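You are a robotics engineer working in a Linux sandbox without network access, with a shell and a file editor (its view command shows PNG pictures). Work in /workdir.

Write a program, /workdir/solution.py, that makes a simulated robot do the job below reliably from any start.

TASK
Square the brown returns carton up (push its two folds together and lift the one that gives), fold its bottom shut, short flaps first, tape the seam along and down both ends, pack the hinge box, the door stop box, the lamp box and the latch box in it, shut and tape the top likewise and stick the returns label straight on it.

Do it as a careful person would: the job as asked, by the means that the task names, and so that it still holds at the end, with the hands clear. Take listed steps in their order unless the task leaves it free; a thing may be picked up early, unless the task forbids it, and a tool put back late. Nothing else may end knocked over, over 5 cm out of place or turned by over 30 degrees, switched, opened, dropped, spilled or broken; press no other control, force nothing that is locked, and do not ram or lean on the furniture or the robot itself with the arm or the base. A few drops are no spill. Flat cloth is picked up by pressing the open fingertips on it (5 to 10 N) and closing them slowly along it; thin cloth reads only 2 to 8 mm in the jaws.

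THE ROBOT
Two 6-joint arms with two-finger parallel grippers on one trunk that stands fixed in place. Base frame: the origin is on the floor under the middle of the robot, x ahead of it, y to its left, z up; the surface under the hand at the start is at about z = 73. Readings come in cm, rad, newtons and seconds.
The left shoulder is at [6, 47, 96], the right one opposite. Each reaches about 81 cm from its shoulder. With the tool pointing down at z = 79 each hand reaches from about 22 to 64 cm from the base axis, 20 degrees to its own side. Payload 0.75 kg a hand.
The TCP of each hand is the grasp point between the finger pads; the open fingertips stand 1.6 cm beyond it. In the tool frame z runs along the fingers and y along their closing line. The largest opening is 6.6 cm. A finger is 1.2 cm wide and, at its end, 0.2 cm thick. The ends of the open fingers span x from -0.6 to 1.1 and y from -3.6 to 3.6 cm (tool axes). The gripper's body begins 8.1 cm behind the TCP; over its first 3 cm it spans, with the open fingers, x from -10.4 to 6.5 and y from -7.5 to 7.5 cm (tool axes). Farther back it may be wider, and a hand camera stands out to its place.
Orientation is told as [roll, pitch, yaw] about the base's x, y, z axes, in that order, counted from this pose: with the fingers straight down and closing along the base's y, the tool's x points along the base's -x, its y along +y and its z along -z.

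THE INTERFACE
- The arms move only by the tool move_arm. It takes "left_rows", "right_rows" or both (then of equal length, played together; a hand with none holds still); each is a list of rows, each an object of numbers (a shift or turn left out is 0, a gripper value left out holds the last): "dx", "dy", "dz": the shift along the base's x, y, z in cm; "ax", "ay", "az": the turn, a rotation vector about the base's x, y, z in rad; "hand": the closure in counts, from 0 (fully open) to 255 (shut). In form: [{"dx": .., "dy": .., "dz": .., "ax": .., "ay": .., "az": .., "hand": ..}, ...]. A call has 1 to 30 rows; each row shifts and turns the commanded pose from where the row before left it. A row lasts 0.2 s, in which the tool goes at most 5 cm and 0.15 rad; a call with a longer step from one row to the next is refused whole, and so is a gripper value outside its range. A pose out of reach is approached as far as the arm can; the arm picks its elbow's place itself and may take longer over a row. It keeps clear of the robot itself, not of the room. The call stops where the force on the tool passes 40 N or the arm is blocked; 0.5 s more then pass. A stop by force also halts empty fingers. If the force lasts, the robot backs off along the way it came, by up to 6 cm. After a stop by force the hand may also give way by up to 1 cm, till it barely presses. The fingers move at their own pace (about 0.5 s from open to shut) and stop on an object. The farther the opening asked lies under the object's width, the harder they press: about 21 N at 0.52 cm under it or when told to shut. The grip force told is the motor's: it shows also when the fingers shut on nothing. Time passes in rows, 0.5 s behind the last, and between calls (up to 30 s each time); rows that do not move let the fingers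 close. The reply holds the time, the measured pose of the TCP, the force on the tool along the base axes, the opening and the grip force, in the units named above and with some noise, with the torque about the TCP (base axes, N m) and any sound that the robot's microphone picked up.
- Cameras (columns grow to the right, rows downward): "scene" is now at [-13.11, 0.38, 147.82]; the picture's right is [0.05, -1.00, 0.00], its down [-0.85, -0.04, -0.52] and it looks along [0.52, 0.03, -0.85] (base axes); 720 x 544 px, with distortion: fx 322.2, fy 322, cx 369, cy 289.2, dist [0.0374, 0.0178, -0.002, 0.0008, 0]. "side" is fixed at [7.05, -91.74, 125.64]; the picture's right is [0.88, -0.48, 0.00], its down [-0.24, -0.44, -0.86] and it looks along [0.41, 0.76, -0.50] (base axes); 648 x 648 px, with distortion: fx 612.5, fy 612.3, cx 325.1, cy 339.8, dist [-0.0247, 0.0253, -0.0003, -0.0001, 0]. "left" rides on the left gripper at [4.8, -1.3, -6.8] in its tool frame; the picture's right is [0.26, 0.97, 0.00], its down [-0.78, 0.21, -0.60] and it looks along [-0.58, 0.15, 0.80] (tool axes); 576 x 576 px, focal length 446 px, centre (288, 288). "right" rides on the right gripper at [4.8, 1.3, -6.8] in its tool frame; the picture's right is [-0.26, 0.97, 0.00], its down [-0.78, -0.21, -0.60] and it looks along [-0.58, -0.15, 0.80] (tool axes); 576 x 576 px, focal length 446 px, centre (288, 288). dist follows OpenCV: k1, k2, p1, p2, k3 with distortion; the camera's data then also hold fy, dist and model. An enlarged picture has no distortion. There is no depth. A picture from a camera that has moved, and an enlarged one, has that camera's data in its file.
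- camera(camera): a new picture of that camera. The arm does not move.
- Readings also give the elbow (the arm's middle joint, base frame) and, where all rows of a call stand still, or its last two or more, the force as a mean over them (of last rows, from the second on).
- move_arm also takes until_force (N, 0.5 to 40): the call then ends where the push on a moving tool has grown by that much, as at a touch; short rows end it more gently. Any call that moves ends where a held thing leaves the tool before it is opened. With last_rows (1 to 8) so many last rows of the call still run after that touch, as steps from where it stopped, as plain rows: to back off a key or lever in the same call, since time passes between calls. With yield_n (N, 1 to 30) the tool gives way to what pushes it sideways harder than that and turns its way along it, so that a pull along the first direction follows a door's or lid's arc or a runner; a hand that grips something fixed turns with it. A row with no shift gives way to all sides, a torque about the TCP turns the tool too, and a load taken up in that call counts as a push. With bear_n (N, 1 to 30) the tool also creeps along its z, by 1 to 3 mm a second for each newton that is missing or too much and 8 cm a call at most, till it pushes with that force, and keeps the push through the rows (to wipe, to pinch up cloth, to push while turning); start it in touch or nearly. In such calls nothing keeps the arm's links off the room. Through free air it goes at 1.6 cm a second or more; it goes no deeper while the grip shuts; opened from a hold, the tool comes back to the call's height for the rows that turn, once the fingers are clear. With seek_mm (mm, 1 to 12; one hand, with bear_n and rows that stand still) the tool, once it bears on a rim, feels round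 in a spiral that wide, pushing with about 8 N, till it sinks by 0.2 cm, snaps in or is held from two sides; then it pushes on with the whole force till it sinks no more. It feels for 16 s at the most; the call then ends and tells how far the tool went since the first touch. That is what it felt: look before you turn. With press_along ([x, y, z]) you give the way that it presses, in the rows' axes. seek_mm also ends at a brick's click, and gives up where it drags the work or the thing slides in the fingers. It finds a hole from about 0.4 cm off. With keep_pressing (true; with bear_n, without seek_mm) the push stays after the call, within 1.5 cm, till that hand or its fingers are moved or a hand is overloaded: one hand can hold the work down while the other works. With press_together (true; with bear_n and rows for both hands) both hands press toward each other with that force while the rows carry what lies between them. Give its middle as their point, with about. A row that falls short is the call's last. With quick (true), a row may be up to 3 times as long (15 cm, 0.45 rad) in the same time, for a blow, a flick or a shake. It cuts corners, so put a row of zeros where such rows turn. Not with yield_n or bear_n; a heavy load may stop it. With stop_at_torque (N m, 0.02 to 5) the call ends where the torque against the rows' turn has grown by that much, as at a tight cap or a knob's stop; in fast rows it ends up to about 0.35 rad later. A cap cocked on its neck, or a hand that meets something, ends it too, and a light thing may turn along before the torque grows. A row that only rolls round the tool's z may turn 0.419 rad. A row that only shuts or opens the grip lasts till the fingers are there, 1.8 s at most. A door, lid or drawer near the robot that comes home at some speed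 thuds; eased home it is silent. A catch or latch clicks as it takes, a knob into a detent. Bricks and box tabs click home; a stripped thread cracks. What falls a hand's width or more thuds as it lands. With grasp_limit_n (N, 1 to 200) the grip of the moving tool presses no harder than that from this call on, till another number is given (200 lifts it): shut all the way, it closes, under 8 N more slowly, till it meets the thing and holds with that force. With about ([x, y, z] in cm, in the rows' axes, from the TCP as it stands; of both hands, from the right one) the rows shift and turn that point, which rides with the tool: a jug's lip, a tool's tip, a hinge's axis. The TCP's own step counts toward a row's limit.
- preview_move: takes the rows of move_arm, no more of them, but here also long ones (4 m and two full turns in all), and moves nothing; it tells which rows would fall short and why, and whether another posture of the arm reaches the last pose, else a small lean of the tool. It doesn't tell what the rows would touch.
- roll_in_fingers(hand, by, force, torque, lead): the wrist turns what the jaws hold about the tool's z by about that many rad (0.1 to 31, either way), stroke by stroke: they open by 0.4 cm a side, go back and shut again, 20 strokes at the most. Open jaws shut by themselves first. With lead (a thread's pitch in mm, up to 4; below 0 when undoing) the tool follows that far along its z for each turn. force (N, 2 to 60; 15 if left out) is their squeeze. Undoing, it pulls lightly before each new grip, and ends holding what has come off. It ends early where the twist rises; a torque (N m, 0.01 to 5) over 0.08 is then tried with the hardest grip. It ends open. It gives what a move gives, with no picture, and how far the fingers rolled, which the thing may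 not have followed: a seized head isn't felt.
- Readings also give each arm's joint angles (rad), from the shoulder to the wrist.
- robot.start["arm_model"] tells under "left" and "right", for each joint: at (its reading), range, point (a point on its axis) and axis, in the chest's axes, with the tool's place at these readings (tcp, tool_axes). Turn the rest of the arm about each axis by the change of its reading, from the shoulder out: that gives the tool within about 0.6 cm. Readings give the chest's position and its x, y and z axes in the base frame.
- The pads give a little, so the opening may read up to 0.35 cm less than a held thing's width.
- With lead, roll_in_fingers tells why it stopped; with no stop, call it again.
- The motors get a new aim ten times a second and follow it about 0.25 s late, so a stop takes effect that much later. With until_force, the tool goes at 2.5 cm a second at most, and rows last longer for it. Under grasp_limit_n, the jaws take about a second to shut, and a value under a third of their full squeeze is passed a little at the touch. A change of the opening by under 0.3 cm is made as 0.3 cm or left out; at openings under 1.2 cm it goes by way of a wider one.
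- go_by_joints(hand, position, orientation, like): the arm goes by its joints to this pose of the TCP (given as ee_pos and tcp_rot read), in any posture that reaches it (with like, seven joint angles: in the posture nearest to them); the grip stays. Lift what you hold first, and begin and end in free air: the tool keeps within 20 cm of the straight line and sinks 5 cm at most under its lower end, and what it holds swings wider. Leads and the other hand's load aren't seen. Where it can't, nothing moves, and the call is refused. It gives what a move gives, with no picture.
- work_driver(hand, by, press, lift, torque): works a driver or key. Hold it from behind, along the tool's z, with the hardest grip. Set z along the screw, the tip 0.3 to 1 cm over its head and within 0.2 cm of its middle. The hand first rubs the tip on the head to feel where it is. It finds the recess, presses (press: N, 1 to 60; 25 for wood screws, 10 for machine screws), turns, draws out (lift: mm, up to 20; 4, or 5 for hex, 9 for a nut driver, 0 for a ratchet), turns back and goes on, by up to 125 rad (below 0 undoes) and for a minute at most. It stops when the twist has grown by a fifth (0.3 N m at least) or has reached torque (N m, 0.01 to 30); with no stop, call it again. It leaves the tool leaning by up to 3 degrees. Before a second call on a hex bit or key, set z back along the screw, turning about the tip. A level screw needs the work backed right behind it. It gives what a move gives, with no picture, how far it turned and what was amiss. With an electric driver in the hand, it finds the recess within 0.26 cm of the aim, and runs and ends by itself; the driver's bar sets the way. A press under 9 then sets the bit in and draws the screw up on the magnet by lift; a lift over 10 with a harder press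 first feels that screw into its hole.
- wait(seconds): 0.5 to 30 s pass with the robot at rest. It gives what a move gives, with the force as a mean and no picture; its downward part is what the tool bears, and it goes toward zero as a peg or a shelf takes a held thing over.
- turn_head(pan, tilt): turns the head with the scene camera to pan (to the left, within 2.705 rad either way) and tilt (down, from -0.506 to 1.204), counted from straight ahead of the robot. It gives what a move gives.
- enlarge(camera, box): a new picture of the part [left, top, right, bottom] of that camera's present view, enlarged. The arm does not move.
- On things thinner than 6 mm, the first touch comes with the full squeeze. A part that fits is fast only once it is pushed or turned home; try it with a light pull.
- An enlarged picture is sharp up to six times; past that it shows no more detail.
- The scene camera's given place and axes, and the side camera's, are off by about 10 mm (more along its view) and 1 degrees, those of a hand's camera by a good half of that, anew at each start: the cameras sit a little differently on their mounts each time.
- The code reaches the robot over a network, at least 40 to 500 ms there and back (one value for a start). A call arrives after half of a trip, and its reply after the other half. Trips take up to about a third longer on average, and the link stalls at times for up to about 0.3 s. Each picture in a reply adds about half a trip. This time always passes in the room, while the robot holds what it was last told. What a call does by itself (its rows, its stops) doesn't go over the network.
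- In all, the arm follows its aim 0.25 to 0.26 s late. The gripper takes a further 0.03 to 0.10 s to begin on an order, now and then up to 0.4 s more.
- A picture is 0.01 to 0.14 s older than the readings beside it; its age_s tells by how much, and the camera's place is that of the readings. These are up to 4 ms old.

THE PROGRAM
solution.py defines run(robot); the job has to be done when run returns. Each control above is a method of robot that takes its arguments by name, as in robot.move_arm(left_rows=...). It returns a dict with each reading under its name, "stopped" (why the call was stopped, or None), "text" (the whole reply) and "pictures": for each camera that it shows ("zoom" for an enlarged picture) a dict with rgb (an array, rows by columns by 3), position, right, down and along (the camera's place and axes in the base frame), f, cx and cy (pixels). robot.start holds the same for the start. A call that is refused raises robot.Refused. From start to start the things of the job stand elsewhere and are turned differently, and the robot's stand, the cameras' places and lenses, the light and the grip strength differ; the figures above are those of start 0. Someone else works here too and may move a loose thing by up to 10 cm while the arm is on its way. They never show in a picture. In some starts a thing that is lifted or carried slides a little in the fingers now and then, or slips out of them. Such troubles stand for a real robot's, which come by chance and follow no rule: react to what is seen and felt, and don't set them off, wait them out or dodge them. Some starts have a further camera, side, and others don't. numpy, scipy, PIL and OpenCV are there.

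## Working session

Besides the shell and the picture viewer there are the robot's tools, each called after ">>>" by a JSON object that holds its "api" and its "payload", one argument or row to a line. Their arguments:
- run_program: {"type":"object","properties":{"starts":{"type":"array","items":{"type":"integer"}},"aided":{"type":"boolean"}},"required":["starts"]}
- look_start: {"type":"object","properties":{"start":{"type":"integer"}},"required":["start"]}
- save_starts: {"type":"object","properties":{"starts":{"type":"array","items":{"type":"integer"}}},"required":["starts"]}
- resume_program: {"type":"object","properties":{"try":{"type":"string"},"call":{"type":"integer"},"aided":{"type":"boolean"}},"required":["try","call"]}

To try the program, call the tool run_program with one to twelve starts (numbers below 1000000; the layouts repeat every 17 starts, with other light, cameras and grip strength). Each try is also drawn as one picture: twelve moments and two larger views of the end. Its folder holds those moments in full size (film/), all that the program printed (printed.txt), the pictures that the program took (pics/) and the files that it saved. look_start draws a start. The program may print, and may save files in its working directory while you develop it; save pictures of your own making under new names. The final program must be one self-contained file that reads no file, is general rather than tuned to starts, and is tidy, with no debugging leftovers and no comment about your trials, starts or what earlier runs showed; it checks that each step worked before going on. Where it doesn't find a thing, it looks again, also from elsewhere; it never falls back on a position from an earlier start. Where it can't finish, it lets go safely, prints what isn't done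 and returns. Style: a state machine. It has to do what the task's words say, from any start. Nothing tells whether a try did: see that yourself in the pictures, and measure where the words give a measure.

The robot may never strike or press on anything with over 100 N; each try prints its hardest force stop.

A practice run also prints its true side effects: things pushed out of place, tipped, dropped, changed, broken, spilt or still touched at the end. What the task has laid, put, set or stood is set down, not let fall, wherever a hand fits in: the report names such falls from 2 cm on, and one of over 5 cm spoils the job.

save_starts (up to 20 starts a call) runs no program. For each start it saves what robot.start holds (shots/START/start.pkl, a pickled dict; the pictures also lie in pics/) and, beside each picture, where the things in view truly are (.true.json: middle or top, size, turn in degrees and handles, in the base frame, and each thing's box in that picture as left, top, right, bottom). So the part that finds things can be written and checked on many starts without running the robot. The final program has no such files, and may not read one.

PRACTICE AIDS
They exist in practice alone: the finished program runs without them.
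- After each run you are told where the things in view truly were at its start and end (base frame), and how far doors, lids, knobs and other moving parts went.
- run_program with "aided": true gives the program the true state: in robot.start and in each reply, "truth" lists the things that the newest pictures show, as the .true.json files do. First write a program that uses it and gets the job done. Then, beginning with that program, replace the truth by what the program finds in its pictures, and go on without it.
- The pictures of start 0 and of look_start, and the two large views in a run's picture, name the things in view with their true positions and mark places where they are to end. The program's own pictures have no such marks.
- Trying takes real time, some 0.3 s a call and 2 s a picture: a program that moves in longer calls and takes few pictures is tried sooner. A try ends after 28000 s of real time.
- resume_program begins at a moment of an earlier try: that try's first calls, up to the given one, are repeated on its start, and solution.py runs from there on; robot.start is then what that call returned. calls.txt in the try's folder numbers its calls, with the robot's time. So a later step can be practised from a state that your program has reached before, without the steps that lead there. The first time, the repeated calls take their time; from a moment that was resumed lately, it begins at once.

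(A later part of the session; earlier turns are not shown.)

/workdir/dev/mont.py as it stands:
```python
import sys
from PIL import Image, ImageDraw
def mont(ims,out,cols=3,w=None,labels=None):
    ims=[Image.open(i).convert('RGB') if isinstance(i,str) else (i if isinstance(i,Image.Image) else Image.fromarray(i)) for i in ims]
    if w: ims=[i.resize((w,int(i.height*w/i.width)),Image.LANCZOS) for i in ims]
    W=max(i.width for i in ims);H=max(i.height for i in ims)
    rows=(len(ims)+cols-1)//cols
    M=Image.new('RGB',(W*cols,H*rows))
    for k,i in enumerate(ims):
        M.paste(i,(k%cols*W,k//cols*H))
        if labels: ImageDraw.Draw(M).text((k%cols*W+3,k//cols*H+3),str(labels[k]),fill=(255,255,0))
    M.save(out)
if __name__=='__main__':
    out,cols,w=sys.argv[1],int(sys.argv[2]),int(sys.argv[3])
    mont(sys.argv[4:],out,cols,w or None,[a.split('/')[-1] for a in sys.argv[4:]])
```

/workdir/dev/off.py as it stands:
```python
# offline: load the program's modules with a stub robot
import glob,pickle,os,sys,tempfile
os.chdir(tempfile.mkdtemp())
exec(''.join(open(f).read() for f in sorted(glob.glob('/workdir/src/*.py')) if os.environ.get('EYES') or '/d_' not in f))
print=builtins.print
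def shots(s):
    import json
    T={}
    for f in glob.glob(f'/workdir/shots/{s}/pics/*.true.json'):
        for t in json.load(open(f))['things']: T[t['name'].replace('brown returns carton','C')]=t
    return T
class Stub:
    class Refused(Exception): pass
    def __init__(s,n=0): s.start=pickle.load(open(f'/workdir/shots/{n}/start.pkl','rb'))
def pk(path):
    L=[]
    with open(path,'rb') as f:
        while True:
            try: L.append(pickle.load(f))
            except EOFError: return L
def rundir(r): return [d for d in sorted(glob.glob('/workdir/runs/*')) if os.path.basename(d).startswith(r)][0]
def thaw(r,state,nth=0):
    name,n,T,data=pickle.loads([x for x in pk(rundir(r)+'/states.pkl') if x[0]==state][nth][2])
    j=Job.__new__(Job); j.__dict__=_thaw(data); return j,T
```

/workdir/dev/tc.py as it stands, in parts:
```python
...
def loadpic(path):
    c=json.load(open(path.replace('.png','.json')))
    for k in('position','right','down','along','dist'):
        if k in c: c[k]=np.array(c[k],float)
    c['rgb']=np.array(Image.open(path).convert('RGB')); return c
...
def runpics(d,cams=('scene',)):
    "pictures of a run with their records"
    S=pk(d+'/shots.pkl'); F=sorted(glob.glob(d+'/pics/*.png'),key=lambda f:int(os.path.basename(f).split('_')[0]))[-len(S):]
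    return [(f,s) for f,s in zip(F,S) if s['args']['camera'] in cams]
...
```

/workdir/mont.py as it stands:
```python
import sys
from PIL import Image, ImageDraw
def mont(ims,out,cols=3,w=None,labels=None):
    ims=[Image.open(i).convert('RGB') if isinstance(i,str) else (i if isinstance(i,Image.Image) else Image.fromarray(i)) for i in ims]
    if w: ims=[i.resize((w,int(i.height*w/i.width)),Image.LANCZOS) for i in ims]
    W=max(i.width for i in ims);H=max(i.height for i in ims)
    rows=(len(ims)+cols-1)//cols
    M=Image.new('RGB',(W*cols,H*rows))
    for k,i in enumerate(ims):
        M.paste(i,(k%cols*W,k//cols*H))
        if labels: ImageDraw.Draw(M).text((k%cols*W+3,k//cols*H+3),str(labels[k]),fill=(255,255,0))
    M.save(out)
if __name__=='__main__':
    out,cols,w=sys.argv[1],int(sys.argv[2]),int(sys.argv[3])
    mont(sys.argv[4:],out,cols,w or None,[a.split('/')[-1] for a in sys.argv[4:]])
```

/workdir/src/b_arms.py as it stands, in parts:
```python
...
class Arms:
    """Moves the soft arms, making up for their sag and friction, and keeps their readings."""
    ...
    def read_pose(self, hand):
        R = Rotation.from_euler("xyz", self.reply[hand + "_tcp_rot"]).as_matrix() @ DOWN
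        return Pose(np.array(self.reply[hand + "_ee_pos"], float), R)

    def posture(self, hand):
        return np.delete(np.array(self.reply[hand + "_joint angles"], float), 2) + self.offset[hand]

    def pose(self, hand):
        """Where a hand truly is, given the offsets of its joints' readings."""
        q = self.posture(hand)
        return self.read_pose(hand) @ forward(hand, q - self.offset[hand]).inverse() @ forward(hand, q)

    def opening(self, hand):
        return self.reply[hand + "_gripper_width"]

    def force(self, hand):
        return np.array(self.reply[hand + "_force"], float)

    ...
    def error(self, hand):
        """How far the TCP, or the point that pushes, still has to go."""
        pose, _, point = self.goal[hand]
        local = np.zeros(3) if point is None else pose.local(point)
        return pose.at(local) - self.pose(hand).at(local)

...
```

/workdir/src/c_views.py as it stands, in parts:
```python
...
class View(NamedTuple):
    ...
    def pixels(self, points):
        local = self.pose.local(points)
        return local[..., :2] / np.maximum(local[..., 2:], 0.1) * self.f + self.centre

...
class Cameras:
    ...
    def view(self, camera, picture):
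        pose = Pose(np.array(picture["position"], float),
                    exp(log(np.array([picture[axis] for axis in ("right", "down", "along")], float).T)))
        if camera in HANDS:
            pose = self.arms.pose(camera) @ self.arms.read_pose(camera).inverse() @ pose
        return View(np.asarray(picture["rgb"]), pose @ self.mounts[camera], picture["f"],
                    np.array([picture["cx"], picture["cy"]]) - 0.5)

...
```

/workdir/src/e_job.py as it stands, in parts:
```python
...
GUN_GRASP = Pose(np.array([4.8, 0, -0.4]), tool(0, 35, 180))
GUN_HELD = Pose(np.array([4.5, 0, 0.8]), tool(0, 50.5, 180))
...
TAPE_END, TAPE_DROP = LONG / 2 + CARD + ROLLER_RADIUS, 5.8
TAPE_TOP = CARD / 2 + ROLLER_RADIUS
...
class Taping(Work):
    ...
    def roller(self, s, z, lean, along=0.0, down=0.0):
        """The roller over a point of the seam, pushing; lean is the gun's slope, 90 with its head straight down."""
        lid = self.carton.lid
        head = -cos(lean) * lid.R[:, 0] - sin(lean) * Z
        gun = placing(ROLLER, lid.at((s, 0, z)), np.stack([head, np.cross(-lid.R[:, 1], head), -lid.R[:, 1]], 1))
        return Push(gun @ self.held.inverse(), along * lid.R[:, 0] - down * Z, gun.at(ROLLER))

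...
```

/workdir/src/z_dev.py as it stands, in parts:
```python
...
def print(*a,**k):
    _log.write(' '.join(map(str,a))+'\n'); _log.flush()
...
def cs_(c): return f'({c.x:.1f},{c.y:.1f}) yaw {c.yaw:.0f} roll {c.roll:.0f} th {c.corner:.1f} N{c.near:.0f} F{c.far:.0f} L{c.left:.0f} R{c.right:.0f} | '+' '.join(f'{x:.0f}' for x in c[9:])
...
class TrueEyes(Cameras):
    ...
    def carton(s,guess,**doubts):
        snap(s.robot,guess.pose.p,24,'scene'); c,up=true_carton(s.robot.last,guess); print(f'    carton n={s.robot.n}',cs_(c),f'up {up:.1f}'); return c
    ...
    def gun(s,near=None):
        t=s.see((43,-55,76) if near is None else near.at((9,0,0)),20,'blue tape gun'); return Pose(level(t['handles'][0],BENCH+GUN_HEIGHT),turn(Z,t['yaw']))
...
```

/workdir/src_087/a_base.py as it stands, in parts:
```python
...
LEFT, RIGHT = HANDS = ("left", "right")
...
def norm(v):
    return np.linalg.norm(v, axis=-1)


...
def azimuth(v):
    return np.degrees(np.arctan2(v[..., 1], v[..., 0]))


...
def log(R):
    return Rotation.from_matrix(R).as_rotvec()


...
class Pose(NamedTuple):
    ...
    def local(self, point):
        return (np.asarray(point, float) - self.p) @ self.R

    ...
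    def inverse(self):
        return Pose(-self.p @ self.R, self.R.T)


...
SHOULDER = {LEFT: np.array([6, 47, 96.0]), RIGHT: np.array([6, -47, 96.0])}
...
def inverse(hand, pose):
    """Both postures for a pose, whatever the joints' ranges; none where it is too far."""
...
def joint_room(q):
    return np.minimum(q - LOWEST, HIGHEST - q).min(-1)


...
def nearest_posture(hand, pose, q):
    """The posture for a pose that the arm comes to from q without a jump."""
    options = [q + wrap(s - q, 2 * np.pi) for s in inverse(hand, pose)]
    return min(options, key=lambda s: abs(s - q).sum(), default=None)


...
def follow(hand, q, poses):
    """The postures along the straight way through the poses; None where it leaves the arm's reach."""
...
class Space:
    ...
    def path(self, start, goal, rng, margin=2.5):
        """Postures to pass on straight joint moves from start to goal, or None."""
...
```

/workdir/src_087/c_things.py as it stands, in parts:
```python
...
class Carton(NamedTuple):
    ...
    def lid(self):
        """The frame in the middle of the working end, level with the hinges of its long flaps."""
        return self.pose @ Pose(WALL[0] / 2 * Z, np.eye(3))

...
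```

```bash
cd /workdir && ls runs/096_start12/film | tr '\n' ' '; python3 - <<'E'
import sys,glob,os; sys.path.insert(0,'/workdir'); sys.argv=['x']; __name__='x'
exec(open('/workdir/dev/tc.py').read())
from mont import mont
def at(r,ns): return [f for f,s in runpics(rundir(r),('scene','right')) if s['n'] in ns]
R=runpics(rundir('096_start12')); print([(s['n'],s['state'][:5]) for f,s in R if 676<s['n']<702],[ (t['centre'],t['yaw'],t['tilt']) for f,s in R if s['n']>690 for t in s['truth'] if 'gun' in t['name']][:1])
R5=runpics(rundir('096_start5')); print([(s['n'],s['state'][:5]) for f,s in R5 if 680<s['n']])
R13=runpics(rundir('096_start13')); print([(s['n'],s['state'][:5]) for f,s in R13 if 284<s['n']<300])
F=[sorted(glob.glob(rundir(r)+'/film/*'))[-1] for r in('096_start12','096_start5')]
F+=[[f for f,s in R5 if s['n']<=697][-1],[f for f,s in R13 if s['n']<=296][-1]]
mont(F,'/workdir/v/a.png',2,800)
E
```

```text
00_0s.png 01_40s.png 02_100s.png 03_163s.png 04_315s.png 05_444s.png 06_574s.png 07_676s.png 08_858s.png 09_1004s.png 10_1055s.png 11_1068s.png [(690, 'recov'), (691, 'recov'), (692, 'recov'), (693, 'recov'), (694, 'recov'), (695, 'recov'), (696, 'recov'), (697, 'recov'), (698, 'recov'), (699, 'recov'), (700, 'hold_')] []
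[(682, 'tape_'), (683, 'tape_'), (687, 'tape_'), (689, 'tape_'), (691, 'tape_'), (693, 'tape_')]
[(288, 'tape_'), (289, 'tape_'), (291, 'tape_')]
```

View /workdir/v/a.png

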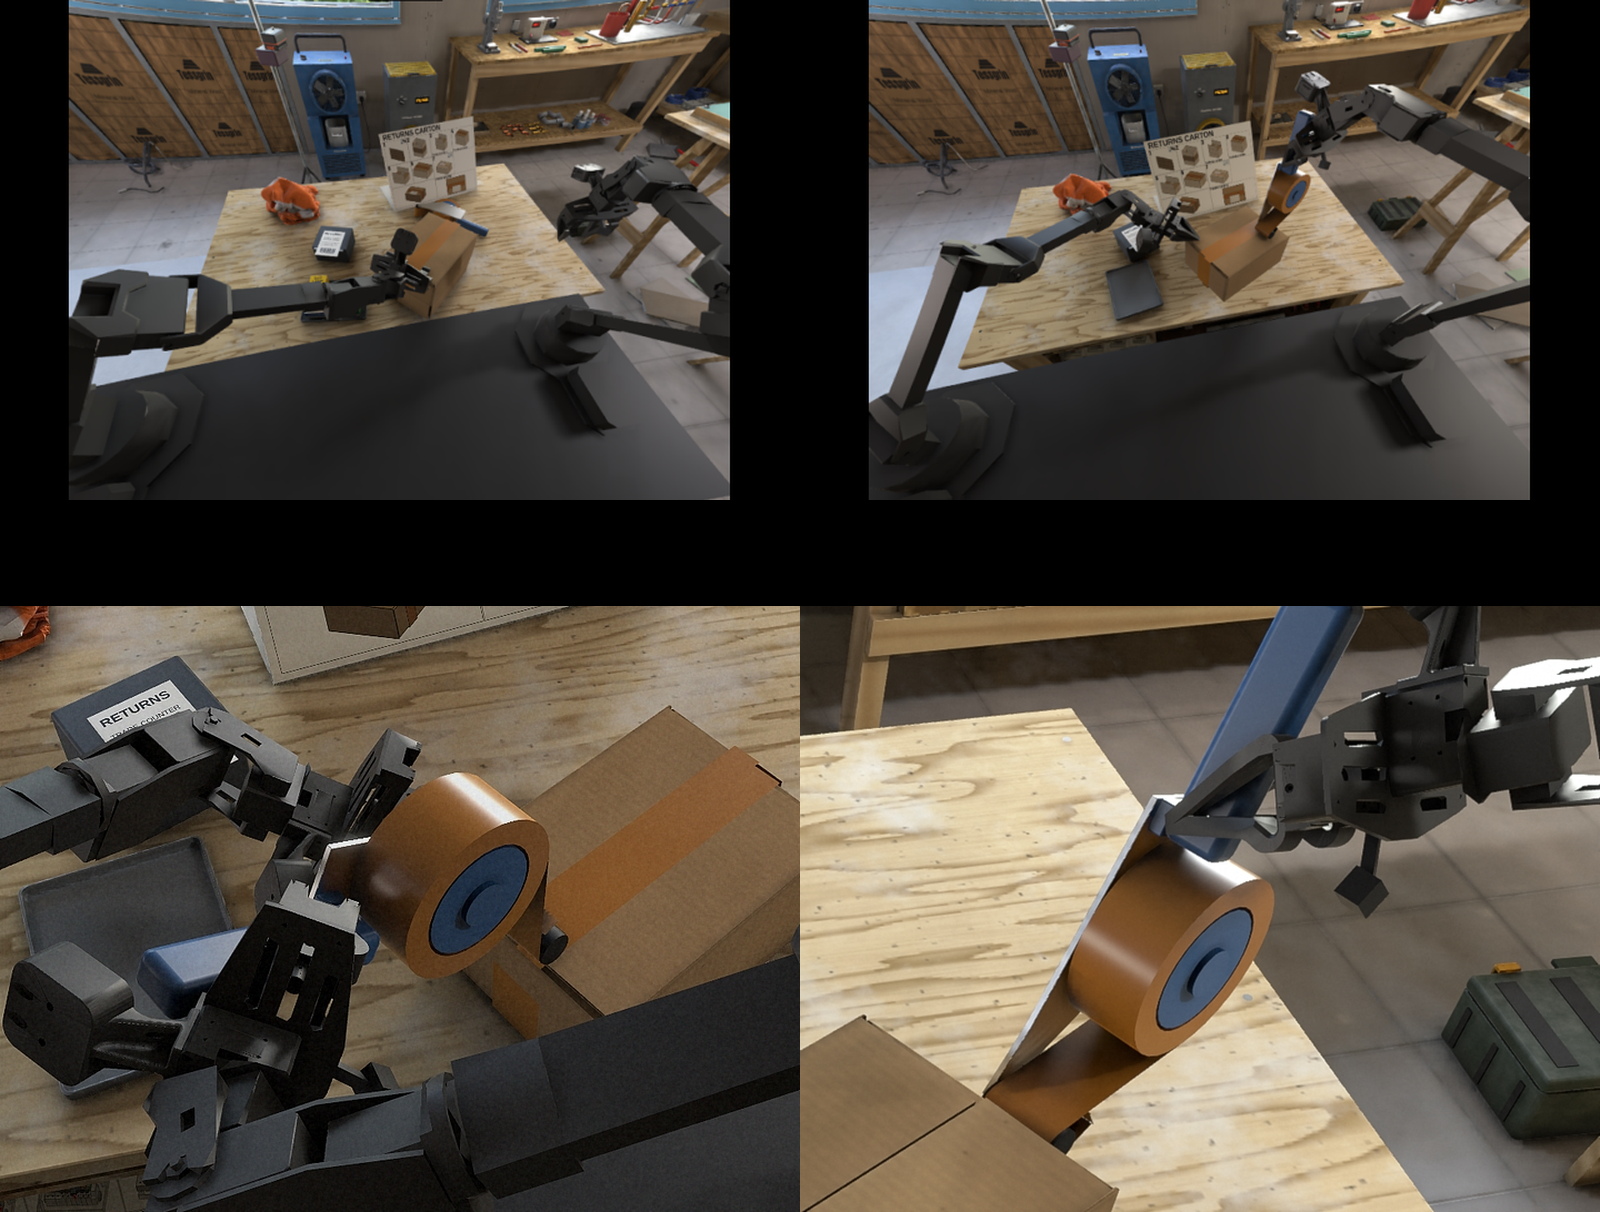

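```bash
cd /workdir && grep -a "out of reach" runs/096_start9/log.txt | cut -c1-260; grep -a -A1 "^131" runs/096_start9/calls.txt | cut -c1-300; cat > /tmp/t.py <<'E'
exec(open('/workdir/dev/off.py').read())
np.set_printoptions(precision=2)
j,T=thaw('096_start11','tape_left_end'); a=j.arms
print('held',j.held.inverse().p,np.degrees(log(j.held.inverse().R@GUN_HELD.R.T)))
stops=[(3,2,76),(-11,TAPE_TOP,100),(-12,TAPE_TOP,150),(-TAPE_END-2,-TAPE_DROP,148),(-TAPE_END-2,3,140),(-8,10,110),(4,12,85)]
q=a.posture(RIGHT)
for s in stops:
    p=j.roller(*s).pose; w=follow(RIGHT,q,[p])
    print(s,p.p,None if w is None else (w[-1],joint_room(w).min().round(2)),norm(p.p-20*p.R[:,2]-SHOULDER[RIGHT]).round(1))
    if w is not None: q=w[-1]
for r in('096_start4','096_start9','096_start10','096_start13','096_start5','096_start12'):
    for k in(0,1):
        j,T=thaw(r,'tape_left_end',k); print(r,cs_(j.carton)[:24],'held',j.held.inverse().p,np.degrees(log(j.held.inverse().R@GUN_HELD.R.T)))
for k in range(7):
    j,T=thaw('096_start13','recover',min(k,5)); print(13,'held',j.held.inverse().p,np.degrees(log(j.held.inverse().R@GUN_HELD.R.T)),j.arms.error(RIGHT)@j.carton.lid.R,j.arms.force(RIGHT)@j.carton.lid.R, j.arms.error(LEFT)@j.carton.lid.R,j.arms.force(LEFT)@j.carton.lid.R)
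j,T=thaw('096_start5','recover',0); a=j.arms; print(a.pose(LEFT).p,a.goal[LEFT].pose.p,a.force(LEFT),a.opening(LEFT),a.pose(LEFT).R[:,2],j.due,{k:b.pose.p for k,b in j.boxes.items()})
j,T=thaw('096_start5','recover',1); a=j.arms; print(a.pose(LEFT).p,a.goal[LEFT].pose.p,a.force(LEFT),a.opening(LEFT),a.pose(LEFT).R[:,2],j.due,{k:b.pose.p for k,b in j.boxes.items()})
j,T=thaw('096_start5','recover',2); a=j.arms; L=j.carton.lid; print(L.local(a.pose(LEFT).at(1.6*Z)),L.local(a.goal[LEFT].pose.at(1.6*Z)),a.force(LEFT),a.opening(LEFT),a.pose(LEFT).R.T@L.R,a.force(RIGHT))
E
python3 /tmp/t.py
```

```text
   ! 131 174.2 ["left hand out of reach, approached as far as the arm can: row 9 (row 9: the arm can't take that pose from this posture; short by 0.4 cm and 0.017 rad)"]
square_up: a move ended early: out of reach
   ! 134 187.2 ["left hand out of reach, approached as far as the arm can: row 10 (row 10: the arm can't take that pose from this posture; short by 1.2 cm and 0.052 rad)"]
131 174.2 s move_arm
132 175.3 s move_arm
held [ 3.17 -0.44 -1.64] [-2.08 -0.7   1.  ]
(3, 2, 76) [ 40.83 -31.65 112.49] (array([ 0.25, -0.33,  1.86,  0.38,  0.99, -0.25]), np.float64(1.17)) 40.9
(-11, 1.375, 100) [ 31.34 -11.42 113.35] (array([ 1.19, -0.03,  1.51, -0.58,  1.26,  0.72]), np.float64(0.9)) 47.9
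(-12, 1.375, 150) [ 24.39   3.39 105.54] (array([ 1.55,  0.92,  0.51, -1.18,  1.95,  0.32]), np.float64(0.21)) 59.8
(-15.549999999999999, -5.8, 148) [23.07  6.2  98.92] None 60.8
(-15.549999999999999, 3, 140) [ 23.91   4.41 109.76] None 61.6
(-8, 10, 110) [ 31.11 -10.95 121.54] (array([ 1.25,  0.11,  1.08, -0.69,  1.62,  0.5 ]), np.float64(0.21)) 54.8
(4, 12, 85) [ 39.95 -29.8  123.46] (array([ 0.42, -0.26,  1.4 ,  0.09,  1.32, -0.02]), np.float64(0.54)) 50.0
096_start4 (35.3,-23.7) yaw -60 rol held [ 4.41 -0.21 -1.23] [0.75 2.46 1.56]
096_start4 (38.3,-22.1) yaw -57 rol held [ 4.33 -0.17 -1.33] [-0.26  1.42  1.52]
096_start9 (36.9,-20.4) yaw -62 rol held [ 5.23  0.25 -0.32] [0.81 1.45 0.59]
096_start9 (38.5,-21.9) yaw -54 rol held [ 5.33  0.18 -0.28] [2.09 1.51 1.32]
096_start10 (35.3,-21.9) yaw -64 rol held [ 3.62 -0.21 -1.36] [-0.13 13.53  0.79]
096_start10 (37.0,-22.9) yaw -56 rol held [ 3.74 -0.1  -1.52] [-1.28 13.28 -0.2 ]
096_start13 (41.4,-19.9) yaw -54 rol held [ 5.15  0.07 -0.12] [ 0.51 13.96  1.43]
096_start13 (37.9,-21.7) yaw -57 rol held [ 5.29  0.03 -0.13] [-0.7  15.2   0.68]
096_start5 (36.9,-24.0) yaw -64 rol held [ 4.4  -0.49 -1.21] [1.28 1.84 0.78]
096_start5 (37.6,-24.1) yaw -60 rol held [ 4.35 -0.47 -1.01] [ 0.58 -0.26  1.43]
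096_start12 (35.3,-22.4) yaw -63 rol held [ 3.59  0.1  -1.14] [ 0.69 -1.39  0.8 ]
096_start12 (35.6,-22.3) yaw -63 rol held [ 3.55  0.09 -1.07] [ 0.83 -1.63  0.92]
13 held [ 5.16  0.1  -0.02] [ 1.39 14.42  1.3 ] [-0.59 -0.01  0.1 ] [ 4.69 -0.5  -0.4 ] [ 0.04 -0.98 -0.35] [-1.79 -0.22 16.5 ]
13 held [5.32 0.1  0.04] [ 0.8  14.85  1.35] [-0.44  0.03  0.04] [ 4.62 -0.56  0.6 ] [ 0.06 -0.34 -0.31] [-1.88 -0.33 19.  ]
13 held [ 5.21  0.12 -0.01] [ 2.33 13.04  0.9 ] [-0.62  0.09  0.07] [ 4.32 -1.23 -1.  ] [-0.03 -0.12 -0.3 ] [-0.32 -0.26 19.4 ]
13 held [ 5.14  0.04 -0.11] [ 0.58 13.91  0.77] [-0.57  0.08 -0.06] [ 4.26 -0.12 -0.5 ] [ 0.01 -0.04 -0.32] [-2.3  -0.52 18.9 ]
13 held [ 5.27  0.03 -0.03] [-0.14 13.97  0.85] [-0.6   0.02 -0.1 ] [ 4.02 -1.08 -0.8 ] [ 0.05  0.05 -0.32] [-0.75 -0.51 18.9 ]
13 held [ 5.22  0.06 -0.08] [ 2.05 15.89  0.83] [-0.63  0.01 -0.08] [3.6  0.69 0.4 ] [ 0.01 -0.12 -0.33] [-1.43  0.97 18.8 ]
13 held [ 5.22  0.06 -0.08] [ 2.05 15.89  0.83] [-0.63  0.01 -0.08] [3.6  0.69 0.4 ] [ 0.01 -0.12 -0.33] [-1.43  0.97 18.8 ]
[47.33 11.   79.18] [47.33 11.   79.18] [-1.8  2.9  7.1] 5.74 [ 0.44  0.03 -0.9 ] door stop box {'door stop box': array([46.1, 12. , 75.4]), 'lamp box': array([34.5, 17.5, 76.3]), 'latch box': array([44.5, 19.8, 75.1])}
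[46.93 18.22 78.51] [46.93 18.22 78.51] [-1.2  0.6  5.8] 5.42 [ 0.44  0.04 -0.9 ] latch box {'latch box': array([45.6, 19. , 75.1])}
[-10.75   5.75   2.16] [-10.06   5.8    6.09] [ 14.4 -16.  -15.5] 0.0 [[ 0.77  0.64 -0.03]
 [ 0.31 -0.33  0.89]
 [ 0.56 -0.7  -0.46]] [-6.1 -0.7 -8.6]
```

```bash
cd /workdir && cat > /tmp/t.py <<'E'
import sys; sys.argv=['x']; __name__='x'
exec(open('/workdir/dev/tc.py').read())
sys.path.insert(0,'/workdir'); from mont import mont
class R_: pass
def line(im,v,P,col): cv2.polylines(im,[np.round(v.pixels(P)*16).astype(np.int32)],False,col,1,cv2.LINE_AA,4)
def draw(r,j,f,s,h):
    c=loadpic(f); rb=R_(); rb.start=s['reply']; a=Arms(rb); a.offset=j.arms.offset; j.eyes.arms=a; v=j.eyes.view('scene',c); im=c['rgb'].copy(); w=a.opening(h)/2
    for p,col in((a.read_pose(h),(255,0,0)),(a.pose(h),(0,255,0))):
        for sg in(1,-1): line(im,v,p.at([(2.7,sg*w,-5.3),(.6,sg*w,1.6),(-.6,sg*w,1.6),(-2.7,sg*w,-5.3)]),col)
    uv=v.pixels(a.pose(h).at(-1.5*Z)).astype(int); s_=int(v.f*6.5/norm(a.pose(h).p-v.pose.p)); im=np.pad(im,((400,400),(400,400),(0,0)))
    print(r,s['n'],s['state'],h,a.posture(h).round(1).tolist())
    return cv2.resize(im[uv[1]+400-s_:uv[1]+400+s_,uv[0]+400-s_:uv[0]+400+s_],(400,400))
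out=[]
j,T=thaw('096_start5','drag_flat'); R=[x for x in runpics(rundir('095_start5')) if x[1]['state']=='pose left']
for k in(0,3,5,8,10,11): out.append(draw('5',j,*R[k],LEFT))
for r in('096_start11','096_start9'):
    j,T=thaw(r,'drag_flat'); R=runpics(rundir(r))
    out.append(draw(r,j,*[x for x in R if x[1]['state']=='fetch_gun'][1],RIGHT))
    for k in(1,3): out.append(draw(r,j,*[x for x in R if x[1]['state']=='tape_right_end'][k],RIGHT))
mont(out,'/workdir/v/a.png',6,320)
E
python3 /tmp/t.py
```

```text
5 17 pose left left [0.4, 0.2, 1.7, -0.0, 1.3, -0.0]
5 37 pose left left [0.3, -0.0, 2.1, -0.1, 1.1, 0.2]
5 46 pose left left [1.3, 0.4, 1.9, -1.5, 0.9, -0.7]
5 65 pose left left [1.0, 0.2, 1.7, -0.1, 1.3, 1.0]
5 75 pose left left [0.8, -0.2, 2.4, 2.2, -0.5, 0.8]
5 80 pose left left [0.8, 0.8, 0.8, -0.1, 1.6, 1.0]
096_start11 309 fetch_gun right [-0.4, -0.6, 2.3, 0.1, 1.3, -0.4]
096_start11 324 tape_right_end right [-0.3, -0.1, 1.9, 0.8, 1.2, -0.9]
096_start11 338 tape_right_end right [0.1, -0.3, 1.8, 0.5, 1.0, -0.4]
096_start9 271 fetch_gun right [-0.4, -0.6, 2.3, 0.1, 1.3, -0.4]
096_start9 284 tape_right_end right [-0.2, -0.0, 1.8, 0.8, 1.1, -0.8]
096_start9 296 tape_right_end right [0.1, -0.2, 1.9, 0.5, 0.9, -0.4]
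```

View /workdir/v/a.png

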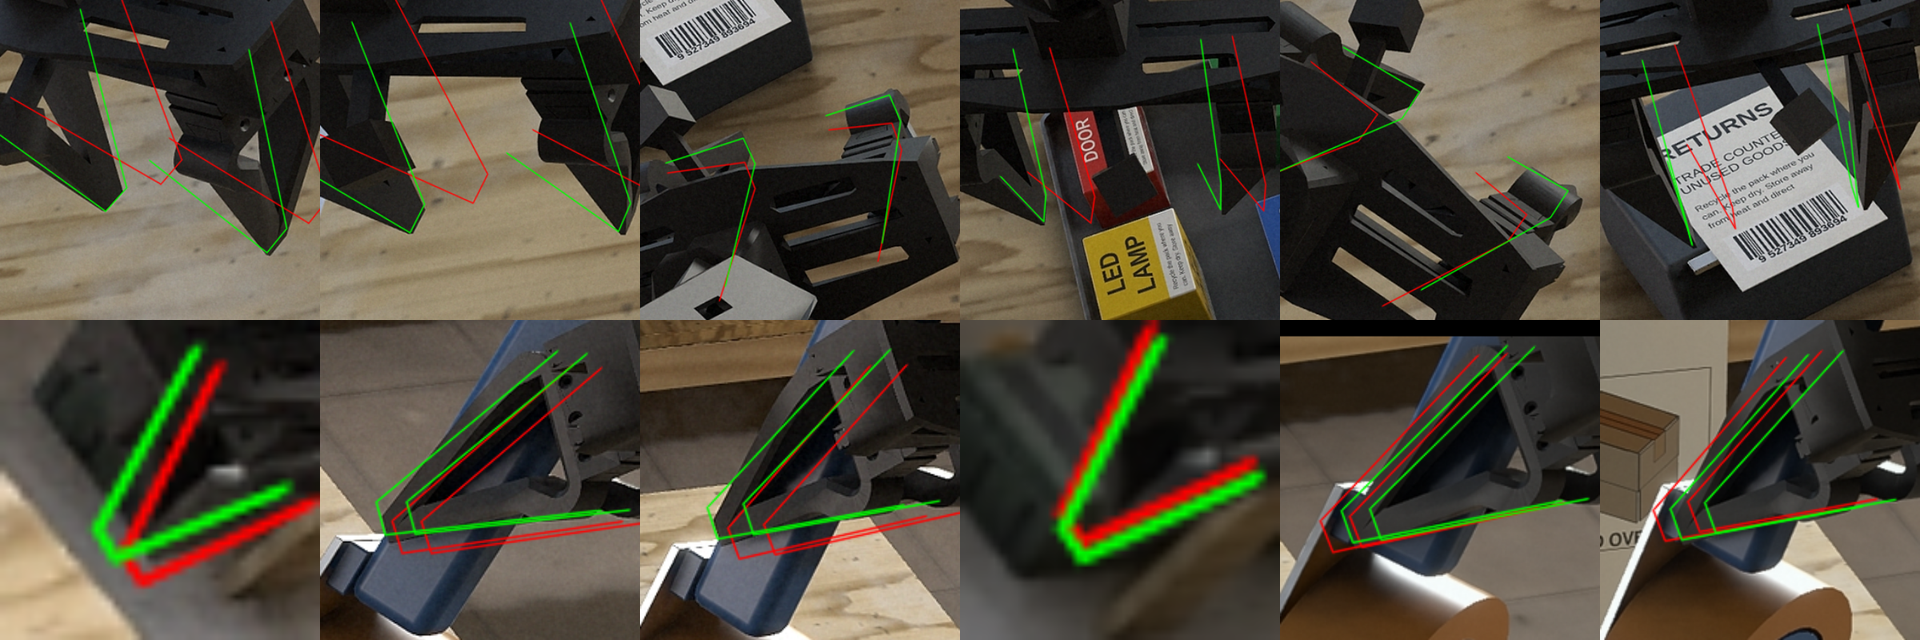

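```bash
cd /workdir && cat > /tmp/t.py <<'E'
exec(open('/workdir/dev/off.py').read())
np.set_printoptions(precision=2)
for r in('096_start11','096_start9','096_start13','096_start10'):
    j,T=thaw(r,'tape_right_end'); a=j.arms; g=j.gun_home@GUN_GRASP
    print(r,'q',a.posture(RIGHT),'at grasp',nearest_posture(RIGHT,g,a.posture(RIGHT)),'err',a.error(RIGHT),'bias',a.bias[RIGHT],'w',a.opening(RIGHT),'off',np.degrees(a.offset[RIGHT]))
    j,T=thaw(r,'check_tape'); print('   home',j.gun_home.p,azimuth(j.gun_home.R[:,0]).round(1),'back',j.gun.p,azimuth(j.gun.R[:,0]).round(1)) if r!='096_start11' else 0
E
sed -i "s/j,T=thaw(r,'check_tape');/j,T=thaw(r,'check_tape' if r!='096_start11' else 'recover');/" /tmp/t.py; python3 /tmp/t.py; sed -n 268,281p runs/096_start9/calls.txt | tr '\n' ';'
```

```text
096_start11 q [-0.85 -0.14  2.08  0.64  0.98  1.78] at grasp [-0.84  0.48  2.29  1.51  0.52  0.69] err [ 0.55 -0.34  0.22] bias [-0.55  0.12 -0.11] w 2.16 off [ 0.91 -0.14  0.37  0.95 -3.07 -0.39]
096_start9 q [-0.4  -0.37  2.3   0.51  0.78  2.23] at grasp [-0.4   0.4   2.56 -0.84 -0.47  3.38] err [-0.06 -0.22  0.14] bias [0. 0. 0.] w 2.2 off [-1.65 -0.38  0.29  2.06  1.46 -0.48]
   home [ 33.3 -54.4  75.9] 13.0 back [ 33.5 -54.9  75.9] 14.0
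096_start13 q [-0.44 -0.27  2.21  0.49  0.74  2.26] at grasp [-0.44  0.43  2.45 -0.93 -0.41  3.52] err [ 0.06 -0.09  0.16] bias [0. 0. 0.] w 2.19 off [-0.67 -0.02 -0.06  0.73  1.3   0.62]
   home [ 40.1 -60.9  75.9] 21.0 back [ 40.5 -61.4  75.9] 25.0
096_start10 q [-0.51 -0.2   2.13  0.59  0.86  2.  ] at grasp [-0.51  0.47  2.33  1.63  0.49  0.63] err [ 0.   -0.2  -0.03] bias [0. 0. 0.] w 2.16 off [-0.27 -0.24  0.08  2.96 -2.58 -1.05]
   home [ 37.2 -58.3  75.9] 26.0 back [ 37.4 -58.3  75.9] 27.0
268 380.6 s go_by_joints;269 380.8 s enlarge;270 381.2 s enlarge;271 381.6 s camera;272 383.1 s move_arm;273 384.9 s go_by_joints;274 386.7 s go_by_joints;275 386.9 s enlarge;276 388.4 s move_arm;277 389.5 s move_arm;278 391.2 s move_arm;279 395.4 s move_arm;280 398.1 s move_arm;281 401.6 s move_arm;
```

```bash
cd /workdir; wc -l src/*.py; ls runs | tail -30; cat dev/cfg.py
```

```text
   335 src/a_base.py
   300 src/b_arms.py
   149 src/c_things.py
   156 src/c_views.py
   657 src/e_job.py
   315 src/f_job.py
    97 src/g_main.py
   132 src/z_dev.py
  2141 total
088_start16
088_start2
088_start3
088_start6
088_start8
089_start1
090_start1
091_start1
092_start10
092_start11
092_start12
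092_start13
092_start4
092_start5
092_start7
092_start9
093_start4
094_start9
095_start14
095_start4
095_start5
095_start9
096_start10
096_start11
096_start12
096_start13
096_start4
096_start5
096_start7
096_start9
STOP=None; LOOPS=14; RECOVER=True
```

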